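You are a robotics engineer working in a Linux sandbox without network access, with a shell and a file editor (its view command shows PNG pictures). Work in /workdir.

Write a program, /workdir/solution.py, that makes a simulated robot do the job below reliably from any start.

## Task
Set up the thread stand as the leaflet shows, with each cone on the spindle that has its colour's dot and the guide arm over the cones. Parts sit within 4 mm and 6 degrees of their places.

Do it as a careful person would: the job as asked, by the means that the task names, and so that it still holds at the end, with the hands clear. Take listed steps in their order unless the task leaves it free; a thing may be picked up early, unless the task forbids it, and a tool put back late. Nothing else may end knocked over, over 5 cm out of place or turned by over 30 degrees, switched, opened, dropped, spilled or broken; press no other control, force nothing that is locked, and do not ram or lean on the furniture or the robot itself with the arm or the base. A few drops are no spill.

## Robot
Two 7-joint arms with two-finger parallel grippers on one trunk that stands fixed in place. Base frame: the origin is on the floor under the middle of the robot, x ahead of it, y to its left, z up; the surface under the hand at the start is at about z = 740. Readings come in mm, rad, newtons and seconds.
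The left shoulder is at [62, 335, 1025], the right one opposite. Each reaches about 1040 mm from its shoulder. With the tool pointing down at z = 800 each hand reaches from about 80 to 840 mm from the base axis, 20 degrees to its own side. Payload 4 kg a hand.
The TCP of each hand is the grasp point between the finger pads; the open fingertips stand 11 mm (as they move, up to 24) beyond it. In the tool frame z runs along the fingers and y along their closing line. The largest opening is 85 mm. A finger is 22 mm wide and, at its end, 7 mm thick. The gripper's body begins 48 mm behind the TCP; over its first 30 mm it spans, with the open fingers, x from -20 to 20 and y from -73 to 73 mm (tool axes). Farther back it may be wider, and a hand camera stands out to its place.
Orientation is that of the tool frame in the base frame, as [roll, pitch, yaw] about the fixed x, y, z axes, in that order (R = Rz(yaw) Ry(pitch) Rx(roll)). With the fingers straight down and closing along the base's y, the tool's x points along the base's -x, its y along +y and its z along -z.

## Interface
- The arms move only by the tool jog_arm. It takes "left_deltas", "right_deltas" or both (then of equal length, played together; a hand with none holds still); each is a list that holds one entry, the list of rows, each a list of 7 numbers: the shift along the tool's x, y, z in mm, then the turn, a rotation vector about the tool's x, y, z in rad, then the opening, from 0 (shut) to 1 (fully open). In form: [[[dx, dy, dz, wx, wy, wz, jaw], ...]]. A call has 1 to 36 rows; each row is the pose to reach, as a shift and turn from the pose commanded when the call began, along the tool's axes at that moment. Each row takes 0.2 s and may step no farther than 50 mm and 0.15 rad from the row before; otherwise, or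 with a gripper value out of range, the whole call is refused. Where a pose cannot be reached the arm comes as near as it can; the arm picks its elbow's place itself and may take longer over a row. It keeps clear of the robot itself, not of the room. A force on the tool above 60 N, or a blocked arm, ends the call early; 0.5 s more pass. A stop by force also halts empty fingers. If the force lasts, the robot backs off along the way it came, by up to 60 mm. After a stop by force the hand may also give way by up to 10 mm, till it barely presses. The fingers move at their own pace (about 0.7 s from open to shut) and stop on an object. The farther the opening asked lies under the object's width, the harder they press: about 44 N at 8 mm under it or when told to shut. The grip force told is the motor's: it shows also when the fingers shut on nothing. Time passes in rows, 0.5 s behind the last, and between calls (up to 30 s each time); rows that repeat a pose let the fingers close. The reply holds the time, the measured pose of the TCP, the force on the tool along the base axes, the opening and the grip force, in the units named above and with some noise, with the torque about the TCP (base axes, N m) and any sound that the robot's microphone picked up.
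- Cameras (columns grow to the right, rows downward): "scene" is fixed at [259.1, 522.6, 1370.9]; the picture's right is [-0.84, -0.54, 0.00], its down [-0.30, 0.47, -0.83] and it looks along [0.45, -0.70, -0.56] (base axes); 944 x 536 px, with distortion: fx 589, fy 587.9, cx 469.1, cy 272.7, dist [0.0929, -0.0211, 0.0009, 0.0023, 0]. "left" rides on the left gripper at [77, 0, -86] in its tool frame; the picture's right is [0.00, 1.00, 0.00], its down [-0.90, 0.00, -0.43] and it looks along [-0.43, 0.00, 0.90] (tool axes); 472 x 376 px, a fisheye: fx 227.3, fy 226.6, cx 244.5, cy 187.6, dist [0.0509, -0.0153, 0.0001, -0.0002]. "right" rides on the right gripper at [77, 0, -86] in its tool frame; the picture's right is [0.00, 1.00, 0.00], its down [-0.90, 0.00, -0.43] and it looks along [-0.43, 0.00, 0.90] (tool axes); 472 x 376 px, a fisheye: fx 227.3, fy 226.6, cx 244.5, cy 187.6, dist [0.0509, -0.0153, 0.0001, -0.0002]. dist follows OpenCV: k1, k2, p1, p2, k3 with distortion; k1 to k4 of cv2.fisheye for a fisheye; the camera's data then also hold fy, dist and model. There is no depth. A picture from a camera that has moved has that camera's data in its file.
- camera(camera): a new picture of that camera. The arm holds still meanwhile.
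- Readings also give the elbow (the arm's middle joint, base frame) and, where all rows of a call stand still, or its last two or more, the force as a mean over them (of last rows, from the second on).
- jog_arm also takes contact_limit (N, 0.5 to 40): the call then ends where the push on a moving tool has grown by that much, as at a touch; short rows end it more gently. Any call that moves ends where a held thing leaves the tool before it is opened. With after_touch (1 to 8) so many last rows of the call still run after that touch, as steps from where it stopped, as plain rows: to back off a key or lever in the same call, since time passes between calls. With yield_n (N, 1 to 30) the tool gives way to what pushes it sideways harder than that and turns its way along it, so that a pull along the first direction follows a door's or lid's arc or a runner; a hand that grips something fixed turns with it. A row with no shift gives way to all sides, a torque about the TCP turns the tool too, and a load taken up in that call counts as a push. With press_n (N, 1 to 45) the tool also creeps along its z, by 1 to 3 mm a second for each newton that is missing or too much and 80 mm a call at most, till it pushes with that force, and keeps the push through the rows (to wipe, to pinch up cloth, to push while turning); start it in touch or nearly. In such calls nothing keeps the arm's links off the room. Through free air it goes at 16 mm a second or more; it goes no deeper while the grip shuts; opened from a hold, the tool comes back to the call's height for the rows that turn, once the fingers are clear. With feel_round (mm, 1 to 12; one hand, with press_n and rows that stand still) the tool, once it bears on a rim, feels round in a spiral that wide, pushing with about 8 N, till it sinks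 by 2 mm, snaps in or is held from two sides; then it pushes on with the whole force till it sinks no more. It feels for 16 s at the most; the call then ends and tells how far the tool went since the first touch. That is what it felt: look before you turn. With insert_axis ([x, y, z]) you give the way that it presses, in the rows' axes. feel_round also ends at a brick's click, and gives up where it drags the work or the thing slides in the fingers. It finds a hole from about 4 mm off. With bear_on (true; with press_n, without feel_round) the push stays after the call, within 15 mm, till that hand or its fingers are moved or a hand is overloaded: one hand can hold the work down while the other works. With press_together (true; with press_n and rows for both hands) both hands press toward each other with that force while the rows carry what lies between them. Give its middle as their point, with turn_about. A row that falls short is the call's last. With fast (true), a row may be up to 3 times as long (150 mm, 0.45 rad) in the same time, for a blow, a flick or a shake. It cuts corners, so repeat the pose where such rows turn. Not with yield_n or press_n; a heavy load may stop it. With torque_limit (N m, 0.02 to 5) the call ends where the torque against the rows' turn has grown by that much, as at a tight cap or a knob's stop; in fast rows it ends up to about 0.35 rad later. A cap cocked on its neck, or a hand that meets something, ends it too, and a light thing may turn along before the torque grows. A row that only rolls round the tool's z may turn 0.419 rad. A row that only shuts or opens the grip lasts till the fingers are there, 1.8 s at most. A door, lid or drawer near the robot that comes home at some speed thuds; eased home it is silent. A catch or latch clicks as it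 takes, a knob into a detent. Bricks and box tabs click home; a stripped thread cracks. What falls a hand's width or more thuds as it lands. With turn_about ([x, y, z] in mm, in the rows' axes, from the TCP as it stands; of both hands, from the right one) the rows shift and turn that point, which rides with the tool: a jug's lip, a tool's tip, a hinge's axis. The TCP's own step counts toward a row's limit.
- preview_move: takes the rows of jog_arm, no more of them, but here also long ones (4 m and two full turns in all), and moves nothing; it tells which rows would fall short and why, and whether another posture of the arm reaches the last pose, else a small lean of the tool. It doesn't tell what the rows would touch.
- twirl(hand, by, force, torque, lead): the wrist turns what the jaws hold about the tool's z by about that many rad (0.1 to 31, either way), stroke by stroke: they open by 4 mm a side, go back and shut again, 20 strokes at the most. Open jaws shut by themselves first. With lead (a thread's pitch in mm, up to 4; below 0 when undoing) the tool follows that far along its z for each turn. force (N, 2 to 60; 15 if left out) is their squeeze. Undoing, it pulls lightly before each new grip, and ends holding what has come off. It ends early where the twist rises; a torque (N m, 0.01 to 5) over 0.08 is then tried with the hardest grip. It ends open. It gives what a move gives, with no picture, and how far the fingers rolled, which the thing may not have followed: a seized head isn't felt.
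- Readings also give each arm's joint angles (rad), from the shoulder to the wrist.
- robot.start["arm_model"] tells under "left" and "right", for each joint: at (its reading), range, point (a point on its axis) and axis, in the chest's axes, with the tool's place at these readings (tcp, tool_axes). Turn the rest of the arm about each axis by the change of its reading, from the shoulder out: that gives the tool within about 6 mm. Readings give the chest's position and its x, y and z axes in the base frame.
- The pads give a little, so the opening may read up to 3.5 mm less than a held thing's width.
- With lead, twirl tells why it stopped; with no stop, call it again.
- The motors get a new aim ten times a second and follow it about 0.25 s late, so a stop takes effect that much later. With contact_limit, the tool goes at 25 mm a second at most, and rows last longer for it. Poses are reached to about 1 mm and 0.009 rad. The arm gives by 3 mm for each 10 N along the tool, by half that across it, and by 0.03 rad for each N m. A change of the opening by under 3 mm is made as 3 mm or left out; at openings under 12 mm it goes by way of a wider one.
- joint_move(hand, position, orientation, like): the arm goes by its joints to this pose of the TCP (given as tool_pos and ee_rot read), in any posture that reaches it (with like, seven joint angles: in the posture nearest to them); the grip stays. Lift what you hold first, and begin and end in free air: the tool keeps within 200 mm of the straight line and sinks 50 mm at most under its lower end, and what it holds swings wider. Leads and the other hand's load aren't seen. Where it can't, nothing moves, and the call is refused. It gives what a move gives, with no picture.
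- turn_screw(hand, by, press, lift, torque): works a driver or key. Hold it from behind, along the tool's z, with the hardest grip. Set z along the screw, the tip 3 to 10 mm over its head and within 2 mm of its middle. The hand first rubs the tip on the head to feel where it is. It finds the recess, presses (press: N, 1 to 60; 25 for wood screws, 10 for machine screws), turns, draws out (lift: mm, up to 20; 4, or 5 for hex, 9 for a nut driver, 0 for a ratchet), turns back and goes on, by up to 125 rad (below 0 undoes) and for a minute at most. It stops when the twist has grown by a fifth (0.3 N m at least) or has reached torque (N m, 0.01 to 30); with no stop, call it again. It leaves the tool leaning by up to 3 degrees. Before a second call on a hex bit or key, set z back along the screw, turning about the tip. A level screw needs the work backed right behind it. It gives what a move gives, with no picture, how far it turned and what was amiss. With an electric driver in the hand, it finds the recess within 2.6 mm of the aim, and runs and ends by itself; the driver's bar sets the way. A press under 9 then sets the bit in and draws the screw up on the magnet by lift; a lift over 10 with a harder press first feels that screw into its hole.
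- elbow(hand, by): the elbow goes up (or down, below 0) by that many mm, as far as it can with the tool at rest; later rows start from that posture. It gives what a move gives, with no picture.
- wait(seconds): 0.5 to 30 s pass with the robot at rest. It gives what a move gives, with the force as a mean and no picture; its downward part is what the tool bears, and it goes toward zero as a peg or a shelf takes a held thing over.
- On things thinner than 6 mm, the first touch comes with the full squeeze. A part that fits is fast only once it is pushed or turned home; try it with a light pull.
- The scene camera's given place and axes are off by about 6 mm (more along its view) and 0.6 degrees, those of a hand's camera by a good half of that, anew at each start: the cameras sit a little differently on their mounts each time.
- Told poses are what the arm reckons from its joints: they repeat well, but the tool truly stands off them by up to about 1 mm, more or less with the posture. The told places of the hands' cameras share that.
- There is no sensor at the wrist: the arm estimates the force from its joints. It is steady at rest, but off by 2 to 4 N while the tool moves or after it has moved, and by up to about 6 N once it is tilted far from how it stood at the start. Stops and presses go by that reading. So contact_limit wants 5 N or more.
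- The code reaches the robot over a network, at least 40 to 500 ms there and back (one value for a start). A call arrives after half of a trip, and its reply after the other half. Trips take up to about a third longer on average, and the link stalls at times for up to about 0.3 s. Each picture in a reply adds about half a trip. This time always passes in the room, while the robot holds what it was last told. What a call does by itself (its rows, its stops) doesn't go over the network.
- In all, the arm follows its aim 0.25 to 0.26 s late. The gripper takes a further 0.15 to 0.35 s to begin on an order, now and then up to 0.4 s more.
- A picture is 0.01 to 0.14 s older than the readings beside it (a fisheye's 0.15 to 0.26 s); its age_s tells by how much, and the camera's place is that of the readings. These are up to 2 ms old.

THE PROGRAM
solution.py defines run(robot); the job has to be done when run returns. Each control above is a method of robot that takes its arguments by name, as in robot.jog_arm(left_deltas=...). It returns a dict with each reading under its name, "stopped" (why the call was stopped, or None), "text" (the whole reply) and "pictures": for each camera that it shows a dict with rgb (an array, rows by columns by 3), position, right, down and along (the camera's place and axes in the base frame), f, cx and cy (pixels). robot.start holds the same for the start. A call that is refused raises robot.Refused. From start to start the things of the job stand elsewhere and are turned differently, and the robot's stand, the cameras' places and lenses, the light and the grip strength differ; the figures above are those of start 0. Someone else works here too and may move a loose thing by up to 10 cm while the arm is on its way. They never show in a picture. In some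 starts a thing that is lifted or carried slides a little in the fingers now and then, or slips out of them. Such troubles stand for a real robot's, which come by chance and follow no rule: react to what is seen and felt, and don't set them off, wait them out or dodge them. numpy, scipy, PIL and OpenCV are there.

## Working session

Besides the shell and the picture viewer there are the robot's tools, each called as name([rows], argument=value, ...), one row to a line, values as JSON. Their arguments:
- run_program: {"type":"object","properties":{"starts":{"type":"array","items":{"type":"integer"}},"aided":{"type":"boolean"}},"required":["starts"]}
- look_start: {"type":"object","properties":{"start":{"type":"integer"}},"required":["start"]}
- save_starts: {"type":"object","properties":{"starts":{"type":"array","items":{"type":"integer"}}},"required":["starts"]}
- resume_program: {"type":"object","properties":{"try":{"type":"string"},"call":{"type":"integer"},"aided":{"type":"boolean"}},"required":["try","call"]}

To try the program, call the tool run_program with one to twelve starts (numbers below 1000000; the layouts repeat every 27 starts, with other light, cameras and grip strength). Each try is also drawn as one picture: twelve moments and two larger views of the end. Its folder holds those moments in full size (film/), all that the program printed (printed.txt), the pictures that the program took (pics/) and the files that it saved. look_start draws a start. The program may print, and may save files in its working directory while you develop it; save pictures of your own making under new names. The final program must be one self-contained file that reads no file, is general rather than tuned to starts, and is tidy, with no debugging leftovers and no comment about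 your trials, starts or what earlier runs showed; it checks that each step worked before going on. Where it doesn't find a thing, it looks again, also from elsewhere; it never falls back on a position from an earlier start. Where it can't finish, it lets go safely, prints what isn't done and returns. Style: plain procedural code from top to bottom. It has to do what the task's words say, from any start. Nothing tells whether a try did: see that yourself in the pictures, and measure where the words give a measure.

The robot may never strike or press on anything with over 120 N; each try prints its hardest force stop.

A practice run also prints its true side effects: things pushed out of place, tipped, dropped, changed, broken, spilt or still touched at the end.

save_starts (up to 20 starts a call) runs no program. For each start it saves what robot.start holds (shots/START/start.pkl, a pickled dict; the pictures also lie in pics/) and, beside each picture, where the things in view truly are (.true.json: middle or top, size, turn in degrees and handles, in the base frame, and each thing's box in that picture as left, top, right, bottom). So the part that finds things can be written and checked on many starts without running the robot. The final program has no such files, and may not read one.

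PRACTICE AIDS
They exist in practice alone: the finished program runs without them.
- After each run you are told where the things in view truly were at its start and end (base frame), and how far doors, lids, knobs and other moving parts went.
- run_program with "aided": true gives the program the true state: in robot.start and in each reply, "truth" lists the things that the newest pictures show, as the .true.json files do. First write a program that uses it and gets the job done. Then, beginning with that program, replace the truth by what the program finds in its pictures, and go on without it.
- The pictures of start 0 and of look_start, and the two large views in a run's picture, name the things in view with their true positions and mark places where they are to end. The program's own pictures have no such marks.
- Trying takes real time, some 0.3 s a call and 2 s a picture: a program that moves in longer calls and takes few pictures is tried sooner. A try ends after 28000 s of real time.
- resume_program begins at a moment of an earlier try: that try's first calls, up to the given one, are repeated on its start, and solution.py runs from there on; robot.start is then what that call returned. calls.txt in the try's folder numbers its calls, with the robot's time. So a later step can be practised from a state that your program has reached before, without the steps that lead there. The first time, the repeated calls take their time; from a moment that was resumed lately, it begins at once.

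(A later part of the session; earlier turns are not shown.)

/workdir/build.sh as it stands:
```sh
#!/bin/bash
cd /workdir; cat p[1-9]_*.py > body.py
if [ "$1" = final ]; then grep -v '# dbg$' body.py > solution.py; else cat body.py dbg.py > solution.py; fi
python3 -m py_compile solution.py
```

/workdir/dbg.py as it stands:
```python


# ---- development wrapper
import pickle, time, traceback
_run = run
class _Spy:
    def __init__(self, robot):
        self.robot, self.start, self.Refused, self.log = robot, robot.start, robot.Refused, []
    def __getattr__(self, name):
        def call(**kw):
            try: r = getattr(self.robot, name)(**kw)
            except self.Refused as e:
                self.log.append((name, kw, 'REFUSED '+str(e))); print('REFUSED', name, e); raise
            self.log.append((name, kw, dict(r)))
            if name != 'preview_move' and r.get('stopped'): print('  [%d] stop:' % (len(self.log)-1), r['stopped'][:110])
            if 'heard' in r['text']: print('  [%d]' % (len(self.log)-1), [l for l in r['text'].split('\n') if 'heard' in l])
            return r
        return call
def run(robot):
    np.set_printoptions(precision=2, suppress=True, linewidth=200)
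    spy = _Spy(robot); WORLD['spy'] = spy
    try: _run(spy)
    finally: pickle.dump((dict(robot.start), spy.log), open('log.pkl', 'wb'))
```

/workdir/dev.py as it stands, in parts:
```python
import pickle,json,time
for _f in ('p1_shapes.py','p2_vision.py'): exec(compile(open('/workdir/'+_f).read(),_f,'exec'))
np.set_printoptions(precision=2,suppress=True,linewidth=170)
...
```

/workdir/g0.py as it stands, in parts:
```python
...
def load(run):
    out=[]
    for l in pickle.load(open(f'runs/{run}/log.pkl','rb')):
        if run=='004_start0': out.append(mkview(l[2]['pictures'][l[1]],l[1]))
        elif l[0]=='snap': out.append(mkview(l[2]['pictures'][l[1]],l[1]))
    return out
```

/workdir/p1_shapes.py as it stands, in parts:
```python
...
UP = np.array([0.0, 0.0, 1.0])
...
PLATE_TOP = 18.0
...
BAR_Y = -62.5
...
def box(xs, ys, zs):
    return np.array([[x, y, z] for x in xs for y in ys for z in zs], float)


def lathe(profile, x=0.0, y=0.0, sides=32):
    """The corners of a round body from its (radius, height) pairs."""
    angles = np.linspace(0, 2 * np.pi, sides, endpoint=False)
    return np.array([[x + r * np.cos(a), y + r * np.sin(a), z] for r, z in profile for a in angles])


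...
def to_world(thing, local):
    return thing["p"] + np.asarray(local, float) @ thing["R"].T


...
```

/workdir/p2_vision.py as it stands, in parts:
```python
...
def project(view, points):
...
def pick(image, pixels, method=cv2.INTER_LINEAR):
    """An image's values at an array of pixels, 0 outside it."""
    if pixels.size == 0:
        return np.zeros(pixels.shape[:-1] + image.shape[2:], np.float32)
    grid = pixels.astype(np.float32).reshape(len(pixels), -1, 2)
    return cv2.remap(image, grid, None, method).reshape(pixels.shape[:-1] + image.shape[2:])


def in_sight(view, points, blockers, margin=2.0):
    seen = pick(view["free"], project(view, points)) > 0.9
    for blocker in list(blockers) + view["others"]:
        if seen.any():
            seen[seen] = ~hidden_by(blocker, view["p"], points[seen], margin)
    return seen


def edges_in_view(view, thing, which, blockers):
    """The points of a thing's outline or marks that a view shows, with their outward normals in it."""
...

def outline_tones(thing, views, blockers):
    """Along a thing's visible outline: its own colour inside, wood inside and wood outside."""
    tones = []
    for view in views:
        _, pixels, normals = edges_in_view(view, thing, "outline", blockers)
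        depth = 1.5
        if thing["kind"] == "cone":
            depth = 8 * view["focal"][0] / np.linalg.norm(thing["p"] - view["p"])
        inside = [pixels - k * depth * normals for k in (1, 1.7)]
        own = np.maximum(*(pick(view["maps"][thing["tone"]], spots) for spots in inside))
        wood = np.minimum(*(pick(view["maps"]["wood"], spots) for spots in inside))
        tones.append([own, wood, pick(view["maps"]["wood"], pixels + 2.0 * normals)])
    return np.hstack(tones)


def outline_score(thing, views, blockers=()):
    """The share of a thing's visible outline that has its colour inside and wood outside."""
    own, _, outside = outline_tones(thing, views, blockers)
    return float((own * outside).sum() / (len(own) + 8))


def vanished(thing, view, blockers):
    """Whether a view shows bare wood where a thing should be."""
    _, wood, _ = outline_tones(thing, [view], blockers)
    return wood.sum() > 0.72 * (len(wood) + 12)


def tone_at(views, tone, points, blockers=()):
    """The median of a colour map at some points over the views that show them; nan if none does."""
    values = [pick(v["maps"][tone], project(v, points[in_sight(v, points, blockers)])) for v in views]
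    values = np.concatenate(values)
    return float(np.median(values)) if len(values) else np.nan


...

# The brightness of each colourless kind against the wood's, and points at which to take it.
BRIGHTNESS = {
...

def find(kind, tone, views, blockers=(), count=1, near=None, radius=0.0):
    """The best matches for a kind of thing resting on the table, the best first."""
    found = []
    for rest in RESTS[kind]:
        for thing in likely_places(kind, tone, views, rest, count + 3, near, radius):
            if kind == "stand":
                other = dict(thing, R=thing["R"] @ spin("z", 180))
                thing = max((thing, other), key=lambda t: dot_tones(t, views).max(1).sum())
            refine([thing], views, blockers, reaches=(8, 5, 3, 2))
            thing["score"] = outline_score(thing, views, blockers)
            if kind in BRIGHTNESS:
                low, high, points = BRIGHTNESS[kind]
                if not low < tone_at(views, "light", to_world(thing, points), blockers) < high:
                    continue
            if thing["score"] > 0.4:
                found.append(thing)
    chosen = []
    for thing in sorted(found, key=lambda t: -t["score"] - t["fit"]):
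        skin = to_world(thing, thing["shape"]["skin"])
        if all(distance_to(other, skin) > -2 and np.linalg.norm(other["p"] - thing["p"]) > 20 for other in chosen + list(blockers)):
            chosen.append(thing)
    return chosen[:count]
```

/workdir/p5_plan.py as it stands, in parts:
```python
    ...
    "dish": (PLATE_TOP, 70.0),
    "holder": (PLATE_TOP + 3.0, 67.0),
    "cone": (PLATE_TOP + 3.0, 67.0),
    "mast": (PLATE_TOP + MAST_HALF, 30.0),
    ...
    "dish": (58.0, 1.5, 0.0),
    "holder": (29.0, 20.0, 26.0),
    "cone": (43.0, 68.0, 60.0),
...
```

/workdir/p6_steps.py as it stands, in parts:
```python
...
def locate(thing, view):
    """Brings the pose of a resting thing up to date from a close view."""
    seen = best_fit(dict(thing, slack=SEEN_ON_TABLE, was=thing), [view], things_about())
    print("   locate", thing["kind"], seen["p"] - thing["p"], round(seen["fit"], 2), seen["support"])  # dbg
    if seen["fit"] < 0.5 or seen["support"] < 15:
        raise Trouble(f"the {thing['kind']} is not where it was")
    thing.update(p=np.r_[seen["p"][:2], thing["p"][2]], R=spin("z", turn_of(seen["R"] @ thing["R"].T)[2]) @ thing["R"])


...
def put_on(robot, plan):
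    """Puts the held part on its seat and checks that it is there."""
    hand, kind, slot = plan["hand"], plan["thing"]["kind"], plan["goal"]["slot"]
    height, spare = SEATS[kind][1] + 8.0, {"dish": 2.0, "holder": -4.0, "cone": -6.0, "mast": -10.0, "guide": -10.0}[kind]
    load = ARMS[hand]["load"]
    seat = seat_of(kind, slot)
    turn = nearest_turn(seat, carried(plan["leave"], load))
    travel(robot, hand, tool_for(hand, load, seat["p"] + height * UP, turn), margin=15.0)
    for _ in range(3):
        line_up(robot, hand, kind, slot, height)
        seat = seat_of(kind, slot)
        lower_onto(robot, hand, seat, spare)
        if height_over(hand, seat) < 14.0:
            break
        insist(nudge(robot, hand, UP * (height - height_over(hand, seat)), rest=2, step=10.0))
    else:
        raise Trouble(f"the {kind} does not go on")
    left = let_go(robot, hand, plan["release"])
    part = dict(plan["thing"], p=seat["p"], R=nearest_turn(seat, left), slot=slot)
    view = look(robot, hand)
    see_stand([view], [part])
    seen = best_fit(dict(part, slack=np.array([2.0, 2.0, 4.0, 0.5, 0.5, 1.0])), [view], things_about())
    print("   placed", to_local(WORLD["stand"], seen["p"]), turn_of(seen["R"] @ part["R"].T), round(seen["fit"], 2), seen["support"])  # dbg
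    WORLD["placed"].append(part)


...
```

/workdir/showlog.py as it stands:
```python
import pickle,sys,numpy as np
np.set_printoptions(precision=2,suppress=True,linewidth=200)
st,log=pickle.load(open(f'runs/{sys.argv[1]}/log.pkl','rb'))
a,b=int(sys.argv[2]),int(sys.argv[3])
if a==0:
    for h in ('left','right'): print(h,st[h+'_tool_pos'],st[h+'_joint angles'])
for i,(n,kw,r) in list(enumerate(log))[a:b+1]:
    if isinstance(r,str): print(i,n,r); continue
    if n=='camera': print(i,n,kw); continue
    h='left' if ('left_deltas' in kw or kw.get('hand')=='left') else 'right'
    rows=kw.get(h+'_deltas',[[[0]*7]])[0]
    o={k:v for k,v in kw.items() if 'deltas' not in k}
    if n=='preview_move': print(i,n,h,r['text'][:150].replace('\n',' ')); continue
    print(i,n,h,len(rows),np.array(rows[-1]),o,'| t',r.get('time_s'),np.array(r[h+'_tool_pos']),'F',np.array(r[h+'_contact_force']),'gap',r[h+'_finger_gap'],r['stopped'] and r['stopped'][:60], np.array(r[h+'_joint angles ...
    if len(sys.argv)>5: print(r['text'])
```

run_program(starts=[4])

```text
start 4: the program ran to its end; ended at 294 s after 145 calls; force stops 0; side effects: none; picture: runs/008_start4/film.png
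truly, at the start (base frame, mm): stand base middle [605.0, 43.0, 784.0], turned -76.0 degrees; cone dish middle [569.0, 372.0, 745.0], turned -32.0 degrees; cone holder middle [469.0, 343.0, 761.0], turned 116.0 degrees; cone dish middle [397.0, 90.0, 745.0], turned -154.0 degrees; cone holder middle [604.0, 237.0, 761.0], turned 140.0 degrees; cone dish middle [695.0, 294.0, 745.0], turned -150.0 degrees; cone holder middle [332.0, 182.0, 761.0], turned 122.0 degrees; overlock cone middle [539.0, -163.0, 795.0], turned -84.0 degrees; overlock cone middle [383.0, -23.0, 795.0], turned 34.0 degrees; overlock cone middle [505.0, -381.0, 795.0], turned -102.0 degrees; square mast middle [485.0, 0.0, 746.0], turned 141.0 degrees; guide arm middle [698.0, -326.0, 753.0], turned -115.0 degrees; roll spindle middle [530.0, 450.0, 767.0], turned 90.0 degrees
truly, at the end (base frame, mm): stand base middle [605.0, 43.0, 784.0], turned -76.0 degrees; cone dish middle [612.0, -43.0, 763.0], turned -35.0 degrees; cone holder middle [571.0, 122.0, 783.0], turned 115.0 degrees; cone dish middle [571.0, 123.0, 763.0], turned -147.0 degrees; cone holder middle [592.0, 40.0, 783.0], turned 145.0 degrees; cone dish middle [592.0, 39.0, 763.0], turned -159.0 degrees; cone holder middle [332.0, 182.0, 761.0], turned 122.0 degrees; overlock cone middle [539.0, -163.0, 795.0], turned -84.0 degrees; overlock cone middle [383.0, -23.0, 795.0], turned 34.0 degrees; overlock cone middle [505.0, -381.0, 795.0], turned -102.0 degrees; square mast middle [485.0, 0.0, 746.0], turned 141.0 degrees; guide arm middle [698.0, -326.0, 753.0], turned -115.0 degrees; roll spindle middle [530.0, 450.0, 767.0], turned 90.0 degrees; roll spindle middle [610.0, 450.0, 767.0], turned 90.0 degrees; spindle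 block middle [610.0, 450.0, 749.0], turned -90.0 degrees; roll spindle middle [690.0, 450.0, 767.0], turned 90.0 degrees
.31 0.14] [ 0.14 -0.01  0.  ]
   lowered 1.96379873383421 [-3.2, -1.5, 0.3]
   stand [ 0.08 -0.33 -0.03] [0.01 0.   0.01] 0.83 327 [0.07 0.09 0.14]
   placed [-85.74 -14.    18.1 ] [0.02 0.05 0.01] 0.92 127
dish [569.25 372.95 740.01] left 2.8 -60 -63 18 87
   locate dish [-0.09 -0.82  0.59] 0.91 187
   locate dish [-0.1  -0.11  0.76] 0.95 195
   gap 58.1 32.8 [-0.33 -0.31  0.03] [-0.5, 0.7, 2.0]
   hold [-0.04  0.13 -0.28] [ 0.06  0.04 -0.01] 0.86 142 58.1
   hold [0.34 0.1  0.2 ] [-0.01  0.16  0.  ] 0.93 154 58.1
   stand [ 1.04 -0.12  0.  ] [-0.03  0.01 -0.15] 0.85 108 [0.19 0.16 0.38]
   lined 0.8541026262730823 [0.31 0.2  0.71] [-0.17 -0.07  0.04]
   lowered 1.6776740224503328 [0.8, 0.1, 3.8]
   stand [ 0.12 -0.03  0.22] [-0.01 -0.01 -0.03] 0.77 127 [0.19 0.12 0.26]
   placed [ 85.33 -13.95  18.37] [ 0.01  0.03 -0.03] 0.8 109
holder [604.71 237.32 740.38] left 0.2 -15 -10 0 103
   locate holder [ 0.34 -0.98  0.73] 0.66 80
   locate holder [ 0.51 -0.34  1.33] 0.8 97
   gap 31.3 33.1 [ 0.04 -0.61 -0.33] [-1.4, -0.4, 2.8]
   hold [ 0.44  0.35 -0.63] [ 0.08  1.48 -0.01] 0.96 85 31.3
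   hold [-0.42  0.2   0.39] [-0.15  0.28  0.  ] 0.9 82 31.3
   stand [-0.29 -0.17 -0.38] [ 0.   -0.03  0.09] 0.86 276 [0.1 0.1 0.2]
   lined 0.707806943554739 [ 0.2  -0.02 -0.42] [ 0.22  0.25 -0.06]
  [116] stop: stopped in row 24 (left hand): the force on the tool changed by as much as was asked; the commanded pose now l
   lowered 2.0151782598372847 [-1.4, -1.0, 2.0]
   stand [-0.08  0.07  0.01] [ 0.01 -0.01 -0.01] 0.89 325 [0.09 0.09 0.19]
   placed [  0.7  -12.61  25.7 ] [ 0.05  0.08 -0.01] 0.82 42
holder [469.09 343.85 740.31] left 0.2 -15 -16 0 121
   locate holder [ 0.45 -1.77  0.66] 0.64 78
   locate holder [0.47 0.13 1.25] 0.74 90
   gap 31.3 32.8 [ 0.3  -0.42  0.04] [-0.1, -0.3, 1.5]
   hold [ 0.55  0.44 -0.58] [-0.11  2.    0.01] 0.94 85 31.3
   hold [ 0.04  0.15 -0.22] [-0.   -0.11  0.  ] 0.91 81 31.3
   stand [-0.04 -0.21  0.04] [ 0.03  0.04 -0.  ] 0.89 303 [0.09 0.11 0.2 ]
   lined 0.8023524199424154 [ 0.13  0.36 -0.08] [-0.13  0.15  0.06]
  [133] stop: stopped in row 23 (left hand): the force on the tool changed by as much as was asked; the commanded pose now l
   lowered 2.27207016824525 [-0.1, -0.9, 2.0]
   stand [ 0.1  -0.    0.03] [ 0.05 -0.03  0.05] 0.89 315 [0.08 0.09 0.16]
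   placed [-86.02 -13.14  24.16] [ 0.17 -0.05 -0.05] 0.72 31
holder [332.33 182.07 740.17] right 0.2 45 43 0 139
   locate holder [0.11 0.   0.7 ] 0.74 90
TROUBLE a mast has been moved
```

```bash
cat /workdir/runs/008_start4/printed.txt
```

```text
['yellow', 'green', 'pink'] 11
dish [695.34 295.   740.12] left 2.8 30 21 18 51
   locate dish [-0.29 -1.91  0.4 ] 0.91 188
   locate dish [-0.34  0.14  0.54] 0.88 181
   gap 58.1 32.8 [ 0.38 -0.29  0.22] [-1.4, 0.2, 1.5]
   hold [ 0.68  0.95 -0.39] [-0.13 -0.15 -0.08] 0.9 133 58.1
   hold [-0.65 -0.45  0.74] [-0.04 -1.3  -0.02] 0.86 143 58.1
   stand [-0.32 -1.3   0.17] [ 0.   -0.02 -0.02] 0.92 279 [0.09 0.11 0.22]
   lined 1.4404130462689482 [ 0.02 -0.24  0.23] [ 0.09  0.17 -0.06]
   lowered 1.9739884713237643 [-1.5, -1.0, 2.2]
   stand [0.01 0.1  0.02] [ 0.01  0.01 -0.01] 0.89 318 [0.09 0.11 0.21]
   placed [  0.02 -13.55  18.76] [ 0.02 -0.03 -0.01] 0.94 145
dish [397.43  90.77 740.04] right 2.9 0 7 18 69
   locate dish [-0.41 -0.54  0.56] 0.95 196
   locate dish [-0.11  0.19  0.7 ] 0.94 193
   gap 57.5 33.2 [ 0.26 -0.42 -0.4 ] [-1.1, -2.3, -0.5]
   hold [ 0.31  0.35 -0.46] [-0.05  0.22 -0.02] 0.92 149 57.5
   hold [ 0.07  0.04 -0.16] [-0.02 -0.06 -0.02] 0.96 153 57.5
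   stand [-0.7   1.04  0.19] [0.04 0.01 0.07] 0.87 300 [0.09 0.15 0.23]
   lined 1.5532370435553495 [0.03 0.31 0.14] [ 0.14 -0.01  0.  ]
   lowered 1.96379873383421 [-3.2, -1.5, 0.3]
   stand [ 0.08 -0.33 -0.03] [0.01 0.   0.01] 0.83 327 [0.07 0.09 0.14]
   placed [-85.74 -14.    18.1 ] [0.02 0.05 0.01] 0.92 127
dish [569.25 372.95 740.01] left 2.8 -60 -63 18 87
   locate dish [-0.09 -0.82  0.59] 0.91 187
   locate dish [-0.1  -0.11  0.76] 0.95 195
   gap 58.1 32.8 [-0.33 -0.31  0.03] [-0.5, 0.7, 2.0]
   hold [-0.04  0.13 -0.28] [ 0.06  0.04 -0.01] 0.86 142 58.1
   hold [0.34 0.1  0.2 ] [-0.01  0.16  0.  ] 0.93 154 58.1
   stand [ 1.04 -0.12  0.  ] [-0.03  0.01 -0.15] 0.85 108 [0.19 0.16 0.38]
   lined 0.8541026262730823 [0.31 0.2  0.71] [-0.17 -0.07  0.04]
   lowered 1.6776740224503328 [0.8, 0.1, 3.8]
   stand [ 0.12 -0.03  0.22] [-0.01 -0.01 -0.03] 0.77 127 [0.19 0.12 0.26]
   placed [ 85.33 -13.95  18.37] [ 0.01  0.03 -0.03] 0.8 109
holder [604.71 237.32 740.38] left 0.2 -15 -10 0 103
   locate holder [ 0.34 -0.98  0.73] 0.66 80
   locate holder [ 0.51 -0.34  1.33] 0.8 97
   gap 31.3 33.1 [ 0.04 -0.61 -0.33] [-1.4, -0.4, 2.8]
   hold [ 0.44  0.35 -0.63] [ 0.08  1.48 -0.01] 0.96 85 31.3
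   hold [-0.42  0.2   0.39] [-0.15  0.28  0.  ] 0.9 82 31.3
   stand [-0.29 -0.17 -0.38] [ 0.   -0.03  0.09] 0.86 276 [0.1 0.1 0.2]
   lined 0.707806943554739 [ 0.2  -0.02 -0.42] [ 0.22  0.25 -0.06]
  [116] stop: stopped in row 24 (left hand): the force on the tool changed by as much as was asked; the commanded pose now l
   lowered 2.0151782598372847 [-1.4, -1.0, 2.0]
   stand [-0.08  0.07  0.01] [ 0.01 -0.01 -0.01] 0.89 325 [0.09 0.09 0.19]
   placed [  0.7  -12.61  25.7 ] [ 0.05  0.08 -0.01] 0.82 42
holder [469.09 343.85 740.31] left 0.2 -15 -16 0 121
   locate holder [ 0.45 -1.77  0.66] 0.64 78
   locate holder [0.47 0.13 1.25] 0.74 90
   gap 31.3 32.8 [ 0.3  -0.42  0.04] [-0.1, -0.3, 1.5]
   hold [ 0.55  0.44 -0.58] [-0.11  2.    0.01] 0.94 85 31.3
   hold [ 0.04  0.15 -0.22] [-0.   -0.11  0.  ] 0.91 81 31.3
   stand [-0.04 -0.21  0.04] [ 0.03  0.04 -0.  ] 0.89 303 [0.09 0.11 0.2 ]
   lined 0.8023524199424154 [ 0.13  0.36 -0.08] [-0.13  0.15  0.06]
  [133] stop: stopped in row 23 (left hand): the force on the tool changed by as much as was asked; the commanded pose now l
   lowered 2.27207016824525 [-0.1, -0.9, 2.0]
   stand [ 0.1  -0.    0.03] [ 0.05 -0.03  0.05] 0.89 315 [0.08 0.09 0.16]
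   placed [-86.02 -13.14  24.16] [ 0.17 -0.05 -0.05] 0.72 31
holder [332.33 182.07 740.17] right 0.2 45 43 0 139
   locate holder [0.11 0.   0.7 ] 0.74 90
TROUBLE a mast has been moved
```

```bash
cd /workdir && python3 - <<'EOF'
s=open('dbg.py').read()
s=s.replace("            try: r = getattr(self.robot, name)(**kw)","            t0 = time.time()\n            try: r = getattr(self.robot, name)(**kw)")
s=s.replace("self.log.append((name, kw, dict(r)))","self.log.append((name, kw, dict(r, wall=(t0, time.time()))))")
s=s.replace("r['stopped'][:110]","r['stopped'].split(': ',1)[-1][:40]")
open('dbg.py','w').write(s)
EOF
python3 rv.py 008_start4 106 112 140 142
```

```text
end of log
```

View /workdir/v/a.png

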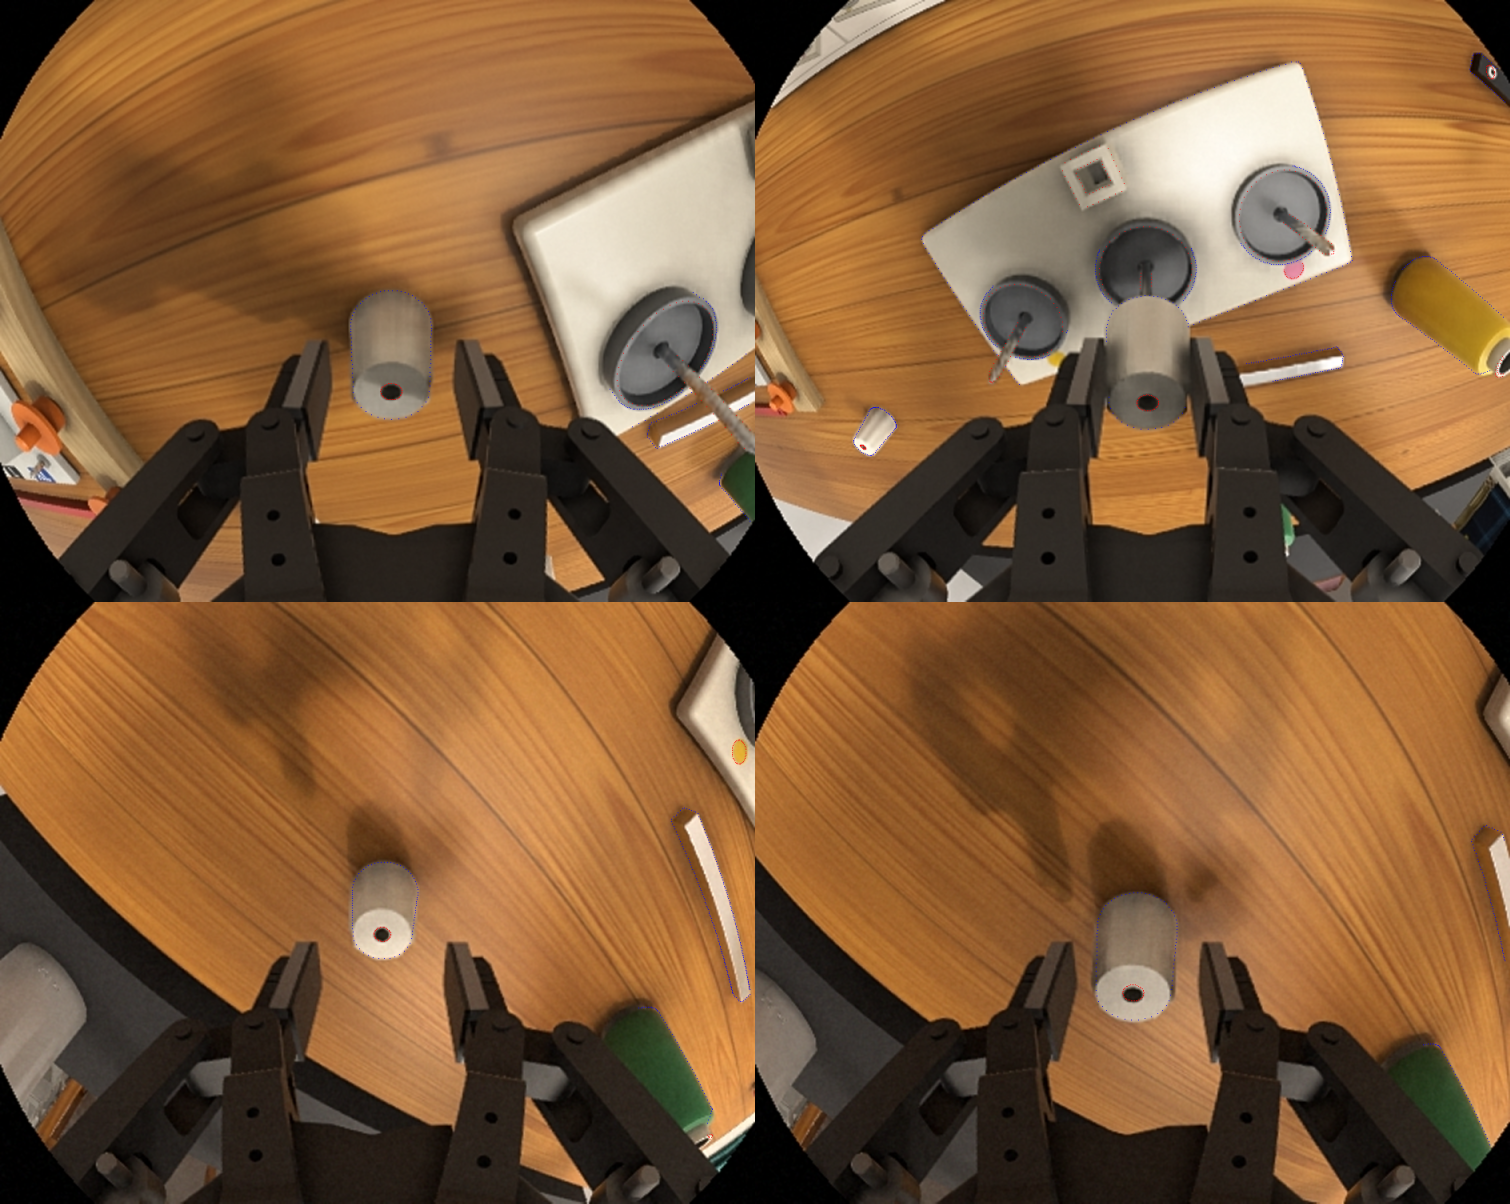

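```bash
cd /workdir && python3 - <<'EOF'
s=open('p2_vision.py').read()
a=s.index('def outline_tones'); b=s.index('def tone_at')
s=s[:a]+'''def outline_score(thing, views, blockers=()):
    """The share of a thing's visible outline that has its colour inside and wood outside."""
    scores = []
    for view in views:
        _, pixels, normals = edges_in_view(view, thing, "outline", blockers)
        depth = 1.5
        if thing["kind"] == "cone":
            depth = 8 * view["focal"][0] / np.linalg.norm(thing["p"] - view["p"])
        inside = np.maximum(*(pick(view["maps"][thing["tone"]], pixels - k * depth * normals) for k in (1, 1.7)))
        outside = pick(view["maps"]["wood"], pixels + 2.0 * normals)
        scores.append(inside * outside)
    scores = np.concatenate(scores)
    return float(scores.sum() / (len(scores) + 8))


'''+s[b:]
a=s.index('# The brightness of each'); b=s.index('def find(')
s=s[:a]+'''# Points well inside each kind, and the brightness of the colourless kinds against the wood's.
CORES = {
    "dish": lathe([(15, 6)], sides=8),
    "holder": lathe([(7, 38), (6, 21)], sides=6),
    "cone": lathe([(8, 30), (8, 55), (8, 80)], sides=4),
    "mast": box((0,), (0,), range(-90, 91, 20)),
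    "guide": box((-60, -40, -20, 0, 20, 40, 60), (BAR_Y,), (4,)),
}
BRIGHTNESS = {"dish": (0.45, 1.9), "holder": (1.0, 9.0), "mast": (0.65, 9.0), "guide": (0.0, 0.85)}


def core_of(thing):
    """Points that show a thing's own colour; the mast's sides mirror the table, so they lie high."""
    return to_world(thing, CORES[thing["kind"]]) + UP * {"mast": 5.5, "guide": 3.0}.get(thing["kind"], 0.0)


def vanished(thing, view, blockers):
    """Whether a view shows bare wood where a thing should be."""
    core = core_of(thing)
    seen = in_sight(view, core, [blocker for blocker in blockers if blocker is not thing], 5.0)
    return (pick(view["maps"]["wood"], project(view, core[seen])) > 0.6).sum() > 0.55 * len(core)


'''+s[b:]
s=s.replace('''            if kind in BRIGHTNESS:
                low, high, points = BRIGHTNESS[kind]
                if not low < tone_at(views, "light", to_world(thing, points), blockers) < high:
                    continue
            if thing["score"] > 0.4:
                found.append(thing)''','''            low, high = BRIGHTNESS.get(kind, (None, None))
            if low is not None and not low < tone_at(views, "light", core_of(thing), blockers) < high:
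                continue
            if thing["score"] > 0.5 and thing["fit"] > 0.5:
                found.append(thing)''')
open('p2_vision.py','w').write(s)
s=open('p5_plan.py').read()
s=s.replace('"holder": (PLATE_TOP + 3.0, 67.0)','"holder": (PLATE_TOP + 4.0, 66.0)').replace('"cone": (PLATE_TOP + 3.0, 67.0)','"cone": (PLATE_TOP + 4.0, 66.0)').replace('"holder": (29.0,','"holder": (31.0,')
open('p5_plan.py','w').write(s)
s=open('p6_steps.py').read()
s=s.replace('if seen["fit"] < 0.5 or seen["support"] < 15','if seen["fit"] < 0.4 or seen["support"] < 15').replace('"holder": -4.0','"holder": 0.5')
open('p6_steps.py','w').write(s)
EOF
./build.sh
```

```text
(no output)
```

run_program(starts=[4,2,19])

```text
start 4: the program ran to its end; ended at 124 s after 55 calls; force stops 0; side effects: none; picture: runs/009_start4/film.png
truly, at the start (base frame, mm): stand base middle [605.0, 43.0, 784.0], turned -76.0 degrees; cone dish middle [569.0, 372.0, 745.0], turned -32.0 degrees; cone holder middle [469.0, 343.0, 761.0], turned 116.0 degrees; cone dish middle [397.0, 90.0, 745.0], turned -154.0 degrees; cone holder middle [604.0, 237.0, 761.0], turned 140.0 degrees; cone dish middle [695.0, 294.0, 745.0], turned -150.0 degrees; cone holder middle [332.0, 182.0, 761.0], turned 122.0 degrees; overlock cone middle [539.0, -163.0, 795.0], turned -84.0 degrees; overlock cone middle [383.0, -23.0, 795.0], turned 34.0 degrees; overlock cone middle [505.0, -381.0, 795.0], turned -102.0 degrees; square mast middle [485.0, 0.0, 746.0], turned 141.0 degrees; guide arm middle [698.0, -326.0, 753.0], turned -115.0 degrees; roll spindle middle [530.0, 450.0, 767.0], turned 90.0 degrees
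truly, at the end (base frame, mm): stand base middle [605.0, 43.0, 784.0], turned -76.0 degrees; cone dish middle [569.0, 372.0, 745.0], turned -32.0 degrees; cone holder middle [469.0, 343.0, 761.0], turned 116.0 degrees; cone dish middle [397.0, 90.0, 745.0], turned -154.0 degrees; cone holder middle [604.0, 237.0, 761.0], turned 140.0 degrees; cone dish middle [669.0, 222.0, 745.0], turned -156.0 degrees; cone holder middle [332.0, 182.0, 761.0], turned 122.0 degrees; overlock cone middle [539.0, -163.0, 795.0], turned -84.0 degrees; overlock cone middle [383.0, -23.0, 795.0], turned 34.0 degrees; overlock cone middle [505.0, -381.0, 795.0], turned -102.0 degrees; square mast middle [485.0, 0.0, 746.0], turned 141.0 degrees; guide arm middle [698.0, -326.0, 753.0], turned -115.0 degrees; roll spindle middle [690.0, 450.0, 767.0], turned 90.0 degrees; roll spindle middle [610.0, 450.0, 767.0], turned 90.0 degrees; spindle block middle [610.0, 450.0, 749.0], turned -90.0 degrees; roll spindle middle [530.0, 450.0, 767.0], turned 90.0 degrees
['yellow', 'green', 'pink'] 11
dish [695.47 295.1  740.13] left 2.8 30 25 18 51
TROUBLE a dish has been moved

start 2: the program ran to its end; ended at 160 s after 65 calls; force stops 0; side effects: none; picture: runs/009_start2/film.png
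truly, at the start (base frame, mm): stand base middle [697.0, 116.0, 784.0], turned 91.0 degrees; cone dish middle [558.0, 258.0, 745.0], turned 10.0 degrees; cone holder middle [502.0, 429.0, 761.0], turned -95.0 degrees; cone dish middle [614.0, 390.0, 745.0], turned -129.0 degrees; cone holder middle [400.0, 136.0, 761.0], turned -53.0 degrees; cone dish middle [807.0, 407.0, 745.0], turned 97.0 degrees; cone holder middle [659.0, 303.0, 761.0], turned -142.0 degrees; overlock cone middle [700.0, -116.0, 795.0], turned 126.0 degrees; overlock cone middle [610.0, -366.0, 795.0], turned -62.0 degrees; overlock cone middle [418.0, 44.0, 795.0], turned -118.0 degrees; square mast middle [512.0, 22.0, 746.0], turned 123.0 degrees; guide arm middle [805.0, -256.0, 753.0], turned -87.0 degrees; roll spindle middle [580.0, 500.0, 767.0], turned 90.0 degrees; roll spindle middle [660.0, 500.0, 767.0], turned 90.0 degrees; spindle block middle [660.0, 500.0, 749.0], turned -90.0 degrees; guide bar middle [537.0, 700.0, 746.0], turned -90.0 degrees
truly, at the end (base frame, mm): stand base middle [697.0, 116.0, 784.0], turned 91.0 degrees; cone dish middle [558.0, 258.0, 745.0], turned 10.0 degrees; cone holder middle [502.0, 429.0, 761.0], turned -95.0 degrees; cone dish middle [612.0, 390.0, 745.0], turned -117.0 degrees; cone holder middle [400.0, 136.0, 761.0], turned -53.0 degrees; cone dish middle [807.0, 407.0, 745.0], turned 97.0 degrees; cone holder middle [659.0, 303.0, 761.0], turned -142.0 degrees; overlock cone middle [700.0, -116.0, 795.0], turned 126.0 degrees; overlock cone middle [610.0, -366.0, 795.0], turned -62.0 degrees; overlock cone middle [418.0, 44.0, 795.0], turned -118.0 degrees; square mast middle [512.0, 22.0, 746.0], turned 123.0 degrees; guide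 arm middle [805.0, -256.0, 753.0], turned -87.0 degrees; roll spindle middle [580.0, 500.0, 767.0], turned 90.0 degrees; roll spindle middle [660.0, 500.0, 767.0], turned 90.0 degrees; spindle block middle [660.0, 500.0, 749.0], turned -90.0 degrees; roll spindle middle [740.0, 500.0, 767.0], turned 90.0 degrees
['yellow', 'green', 'pink'] 11
dish [613.71 390.44 739.82] left 2.8 -45 -49 18 54
   locate dish [-0.83 -0.49  0.46] 0.92 190
   locate dish [ 0.08 -0.19  0.4 ] 0.89 184
   gap 57.5 44.2 [ 0.18 -0.29  0.63] [-2.0, -0.7, 2.2]
   hold [-0.12  0.8   0.03] [-0.13 -1.42 -0.07] 0.88 146 57.5
  [62] stop: the held thing left the tool; the comman
TROUBLE stopped in row 6 (left hand): the held thing left the tool; the commanded pose is now the measured one

start 19: the program ran to its end; ended at 457 s after 231 calls; force stops 0; side effects: none; picture: runs/009_start19/film.png
truly, at the start (base frame, mm): stand base middle [742.0, -141.0, 784.0], turned 83.0 degrees; cone dish middle [517.0, 32.0, 745.0], turned -45.0 degrees; cone holder middle [618.0, 122.0, 761.0], turned -86.0 degrees; cone dish middle [769.0, 165.0, 745.0], turned 118.0 degrees; cone holder middle [787.0, 82.0, 761.0], turned -159.0 degrees; cone dish middle [533.0, 200.0, 745.0], turned 118.0 degrees; cone holder middle [695.0, 30.0, 761.0], turned -9.0 degrees; overlock cone middle [507.0, -236.0, 795.0], turned 133.0 degrees; overlock cone middle [582.0, -341.0, 795.0], turned -27.0 degrees; overlock cone middle [779.0, -418.0, 795.0], turned -144.0 degrees; square mast middle [611.0, -135.0, 746.0], turned 152.0 degrees; guide arm middle [727.0, -576.0, 753.0], turned -158.0 degrees; roll spindle middle [630.0, 300.0, 767.0], turned 90.0 degrees; roll spindle middle [710.0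, 300.0, 767.0], turned 90.0 degrees; spindle block middle [710.0, 300.0, 749.0], turned -90.0 degrees; roll spindle middle [790.0, 300.0, 767.0], turned 90.0 degrees
truly, at the end (base frame, mm): stand base middle [742.0, -141.0, 784.0], turned 83.0 degrees; cone dish middle [756.0, -142.0, 763.0], turned -44.0 degrees; cone dish middle [766.0, -58.0, 763.0], turned 141.0 degrees; cone dish middle [746.0, -227.0, 763.0], turned 118.0 degrees; overlock cone middle [745.0, -226.0, 817.0], turned 134.0 degrees; overlock cone middle [755.0, -142.0, 817.0], turned -30.0 degrees; overlock cone middle [767.0, -58.0, 817.0], turned -140.0 degrees; square mast middle [694.0, -135.0, 858.0], turned 83.0 degrees; guide arm middle [727.0, -576.0, 753.0], turned -158.0 degrees; guide bar middle [587.0, 500.0, 746.0], turned -90.0 degrees; roll spindle middle [630.0, 300.0, 767.0], turned 90.0 degrees; thread stand leaflet middle [963.0, -63.0, 873.0], turned -91.0 degrees; roll spindle middle [710.0, 300.0, 767.0], turned 90.0 degrees; dispenser base middle [687.0, 500.0, 771.0], turned -90.0 degrees; spindle block middle [710.0, 300.0, 749.0], turned -90.0 degrees; roll spindle middle [790.0, 300.0, 767.0], turned 90.0 degrees
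0.6  -0.36  0.28] [-0.08  0.    0.09] 0.92 214 [0.15 0.17 0.34]
   lined 0.5138535303096784 [0.02 0.38 0.25] [ 0.05 -0.03  0.06]
  [172] stop: the force on the tool changed by as much
   lowered 4.37798969857522 [1.3, 0.1, 0.5]
   stand [-0.35 -0.22 -0.38] [ 0.01  0.   -0.02] 0.93 243 [0.14 0.16 0.3 ]
   placed [-85.31 -11.76  19.52] [-0.08 -0.14 -0.02] 0.92 146
cone [ 582.15 -341.12  740.32] right 0.5 45 43 18 177
   locate cone [ 0.08 -0.38 -0.71] 0.79 162
   locate cone [-0.2  -0.29 -0.68] 0.58 117
   gap 41.3 37.3 [-0.46 -0.44  0.11] [1.7, 1.3, 0.2]
   hold [-3.72 -0.53  0.86] [ 0.65 -1.56  0.2 ] 0.59 89 41.3
   hold [4.13 0.91 0.26] [-0.33  1.98 -0.1 ] 0.68 104 41.3
   stand [ 0.29 -0.09  0.06] [ 0.02 -0.01 -0.03] 1.0 255 [0.11 0.15 0.35]
   lined 1.3154667156805384 [-0.36 -0.26 -0.11] [ 0.01 -0.07  0.06]
  [189] stop: the force on the tool changed by as much
   lowered -0.29907795840995277 [1.5, -0.9, 0.6]
   stand [-0.02 -0.03  0.4 ] [ 0.    0.01 -0.01] 0.99 282 [0.11 0.13 0.31]
   placed [ -0.24 -13.05  19.13] [ 0.01 -0.13 -0.01] 0.88 139
cone [ 779.23 -419.19  740.43] right 0.9 -15 -11 26 194
   locate cone [0.22 0.35 0.5 ] 0.89 181
   locate cone [-0.1  -0.15  0.54] 0.86 173
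   gap 41.6 38.2 [ 0.35 -0.1   0.82] [0.4, 0.2, 0.5]
   hold [-0.1  -0.35 -0.4 ] [0.59 0.18 0.29] 0.92 153 41.6
   hold [-1.04  0.23  1.32] [-0.09  0.04  0.07] 0.99 167 41.6
   stand [-0.   -0.57 -0.43] [ 0.    0.   -0.03] 1.0 229 [0.12 0.21 0.41]
   lined 1.5523155153332941 [-0.23  0.24  0.15] [0.16 0.26 0.08]
  [207] stop: the force on the tool changed by as much
   lowered -0.8812428567997586 [0.3, -0.4, 0.5]
   stand [-0.03  0.09  0.17] [-0. -0. -0.] 1.0 270 [0.11 0.16 0.32]
   placed [ 85.78 -14.71  19.65] [ 0.1  -0.13  0.03] 0.91 146
mast [ 610.96 -134.93  745.77] right 1.0 -79 -97 45 212
   locate mast [-0.39 -1.03 -0.24] 0.94 199
   locate mast [ 0.07 -0.36 -0.24] 0.87 184
   gap 11.9 40.3 [-0.5   0.45 -0.86] [1.3, 1.6, -0.2]
   hold [-0.66 -0.13  1.32] [ 0.43  0.75 -0.47] 0.96 153 11.9
   hold [-0.56 -0.51 -0.69] [-0.13  0.21  0.18] 0.87 134 11.9
   stand [ 0.22  0.37 -0.06] [-0.02  0.01 -0.13] 0.95 90 [0.19 0.57 0.56]
   lined 0.8760704587195669 [ 0.13 -0.3   0.68] [ 0.14 -0.23 -0.09]
  [225] stop: the force on the tool changed by as much
   lowered -0.39288582700407915 [2.3, 1.8, -1.2]
   stand [ 0.13  0.23 -0.17] [-0.    0.01  0.03] 0.99 104 [0.22 0.4  0.54]
   placed [ -0.16  48.41 118.37] [-0.01  0.07  0.19] 0.85 158
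TROUBLE no way to bring a guide to its place
```

```bash
cd /workdir; python3 - <<'EOF'
import pickle,numpy as np
for s in (4,2,19):
    st,log=pickle.load(open(f'runs/009_start{s}/log.pkl','rb'))
    w=np.array([l[2]['wall'] for l in log]); n=np.array([l[0] for l in log])
    print(s,w[0,0]%10000,w[-1,1]%10000,{k:(int((n==k).sum()),round(float((w[n==k,1]-w[n==k,0]).sum()))) for k in set(n)},'own',(w[1:,0]-w[:-1,1]).sum())
EOF
grep -v "stand \[" runs/009_start19/printed.txt | sed -n '1,70p' | cut -c1-100
```

```text
4 514.261518239975 704.6295487880707 {np.str_('jog_arm'): (25, 108), np.str_('camera'): (21, 38), np.str_('preview_move'): (9, 22)} own 21.663233280181885
2 514.0488278865814 749.3007113933563 {np.str_('joint_move'): (1, 4), np.str_('jog_arm'): (32, 144), np.str_('camera'): (23, 47), np.str_('preview_move'): (9, 23)} own 18.402979135513306
19 513.9479112625122 1435.2827506065369 {np.str_('jog_arm'): (143, 744), np.str_('camera'): (70, 123), np.str_('preview_move'): (18, 27)} own 27.693639993667603
['yellow', 'green', 'pink'] 11
dish [516.86  33.02 740.08] right 2.8 -15 -13 26 53
   locate dish [ 0.16 -1.7   0.86] 0.91 179
   locate dish [ 0.05 -0.15  0.98] 0.96 188
   gap 58.1 40.5 [-0.28 -0.09 -0.56] [0.4, -0.3, 0.5]
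   hold [ 0.16  0.63 -1.27] [-0.06 -0.19 -0.03] 0.95 148 58.1
   hold [-0.12 -0.1   0.37] [-0.   -0.57 -0.  ] 0.97 151 58.1
   lined 1.3228513449011419 [-0.57 -0.72 -0.59] [-0.33 -0.1  -0.05]
   lowered 1.5690671110212406 [1.3, -0.3, -0.5]
   placed [  0.34 -14.47  17.87] [-0.02  0.01  0.  ] 0.95 167
dish [532.65 200.74 740.29] right 2.8 30 30 18 71
   locate dish [ 0.07 -2.03  0.23] 0.91 188
   locate dish [0.26 0.12 0.64] 0.89 184
   gap 58.1 41.0 [0.2  0.21 0.15] [1.2, 0.4, -0.3]
   hold [-0.09  0.64 -0.28] [-0.04 -0.48 -0.03] 0.84 134 58.1
   hold [0.25 0.54 0.04] [0.01 0.27 0.02] 0.96 162 58.1
   lined 1.4778864096407793 [0.06 0.12 0.21] [-0.07  0.16 -0.  ]
   lowered 1.797359934914084 [-0.5, 0.2, -0.9]
   placed [-85.46 -13.63  18.12] [ 0.   -0.05  0.01] 0.92 129
dish [768.98 166.78 739.62] left 3.1 -45 -23 26 89
   locate dish [-1.26 -0.62  0.94] 0.95 187
   locate dish [-0.04 -0.09  1.02] 0.97 191
   gap 56.3 36.2 [-0.62 -0.34 -0.49] [-0.6, 1.0, -0.7]
   hold [ 1.05  0.14 -0.84] [-0.01 -0.53  0.  ] 0.99 148 56.3
   hold [-0.8   0.12  0.23] [0.02 0.24 0.  ] 0.97 145 56.3
   lined 1.3768899744433392 [ 0.08 -0.22 -0.12] [ 0.33 -0.03  0.01]
   lowered 2.1259162230230686 [-1.1, 0.6, -0.9]
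   placed [ 85.49 -13.8   18.64] [-0.    0.03  0.01] 0.99 174
holder [617.64 122.46 740.34] right 0.7 30 23 10 106
   locate holder [ 0.73 -1.14  0.55] 0.71 87
   locate holder [ 0.28 -0.22  1.23] 0.62 76
   gap 30.4 41.1 [ 0.12 -0.7   0.07] [0.8, 0.0, 0.3]
   hold [0.22 1.04 0.42] [0.18 2.06 0.03] 0.92 81 30.4
   hold [ 0.   -0.    0.38] [0.   0.01 0.01] 0.86 78 30.4
   lined 1.8037026884551968 [-0.16  0.13  0.02] [0.01 0.03 0.  ]
   lowered 1.0783129102146631 [1.1, -0.3, -0.6]
   placed [  0.91 -15.18  26.92] [-0.03  0.08 -0.01] 0.88 46
holder [695.03  31.01 740.25] right 0.9 60 33 10 122
   locate holder [ 0.45 -0.68  0.64] 0.66 81
   locate holder [ 0.51 -0.47  0.85] 0.56 68
   gap 30.1 39.7 [-0.3  -0.09 -0.13] [0.5, -0.6, -0.3]
   hold [ 0.76  0.44 -0.07] [0.25 2.03 0.04] 0.99 78 30.1
   hold [0.41 0.14 0.19] [ 0.1  -0.02  0.02] 0.94 75 30.1
   lined 1.7389073771149808 [0.18 0.5  0.69] [ 0.03 -0.08  0.  ]
   lowered 0.4164704022590513 [1.6, 0.1, -0.2]
   placed [-83.69 -15.24  28.86] [ 0.08  0.19 -0.07] 0.9 52
holder [787.05  82.98 740.09] left 1.8 -15 -17 26 141
   locate holder [-0.48 -0.52  0.44] 0.66 82
   locate holder [-0.24 -0.07  0.48] 0.63 77
   gap 30.1 38.8 [-0.35  0.37  0.34] [0.4, -0.6, -1.5]
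   hold [0.48 0.23 0.56] [0.09 1.51 0.05] 0.97 74 30.1
   hold [-0.05  0.15  0.82] [0.1  0.31 0.04] 0.92 71 30.1
   lined 1.1087428317821446 [-0.12 -0.02  0.46] [0.32 0.13 0.51]
   lowered 0.5969247493940202 [-0.7, -0.5, -1.1]
   placed [ 85.18 -14.5   30.32] [ 0.27 -0.03 -0.01] 0.93 78
cone [ 507.11 -235.72  740.44] right 0.4 -15 -13 10 160
   locate cone [ 0.45 -0.53  0.01] 0.75 153
   locate cone [-0.38 -0.05  0.17] 0.66 128
   gap 42.0 40.7 [0.18 0.24 0.32] [2.7, 1.2, 0.4]
   hold [ 0.47  0.37 -3.27] [-0.15 -1.22 -0.03] 0.58 81 42.0
   hold [ 0.34 -0.24 -0.72] [ 0.16 -0.29  0.06] 0.42 59 42.0
   lined 0.5138535303096784 [0.02 0.38 0.25] [ 0.05 -0.03  0.06]
  [172] stop: the force on the tool changed by as much
   lowered 4.37798969857522 [1.3, 0.1, 0.5]
   placed [-85.31 -11.76  19.52] [-0.08 -0.14 -0.02] 0.92 146
cone [ 582.15 -341.12  740.32] right 0.5 45 43 18 177
   locate cone [ 0.08 -0.38 -0.71] 0.79 162
   locate cone [-0.2  -0.29 -0.68] 0.58 117
   gap 41.3 37.3 [-0.46 -0.44  0.11] [1.7, 1.3, 0.2]
   hold [-3.72 -0.53  0.86] [ 0.65 -1.56  0.2 ] 0.59 89 41.3
```

View /workdir/runs/009_start19/film.png

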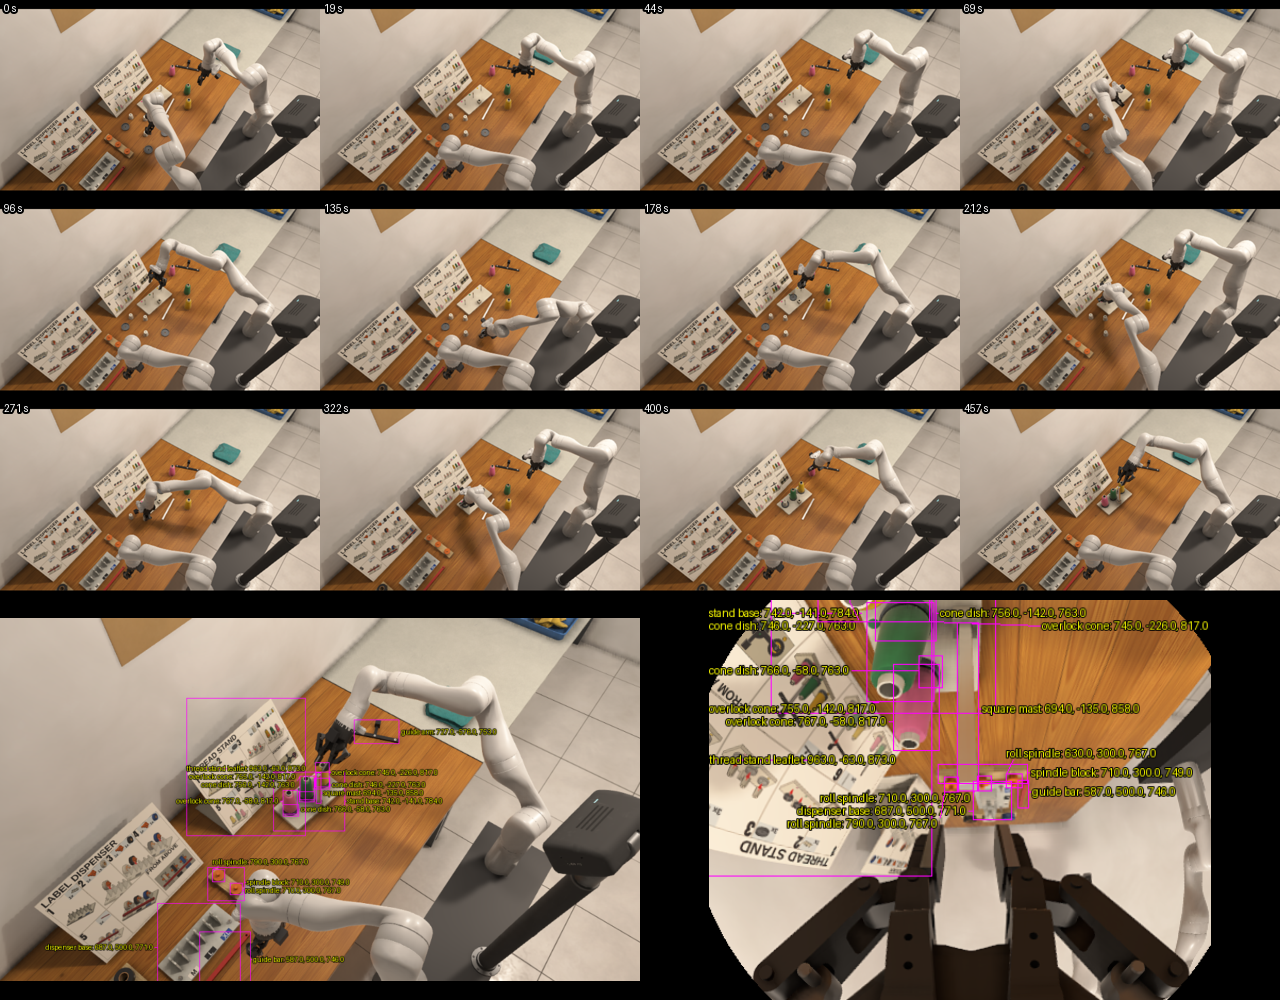

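```bash
cd /workdir; python3 showlog.py 009_start19 160 194 | grep camera | cut -d' ' -f1 | tr '\n' ' '; python3 rv.py 009_start19 163 167 169 180 184 186 c185,135,315,330
```

```text
161 163 167 169 175 178 180 184 186 192 end of log
```

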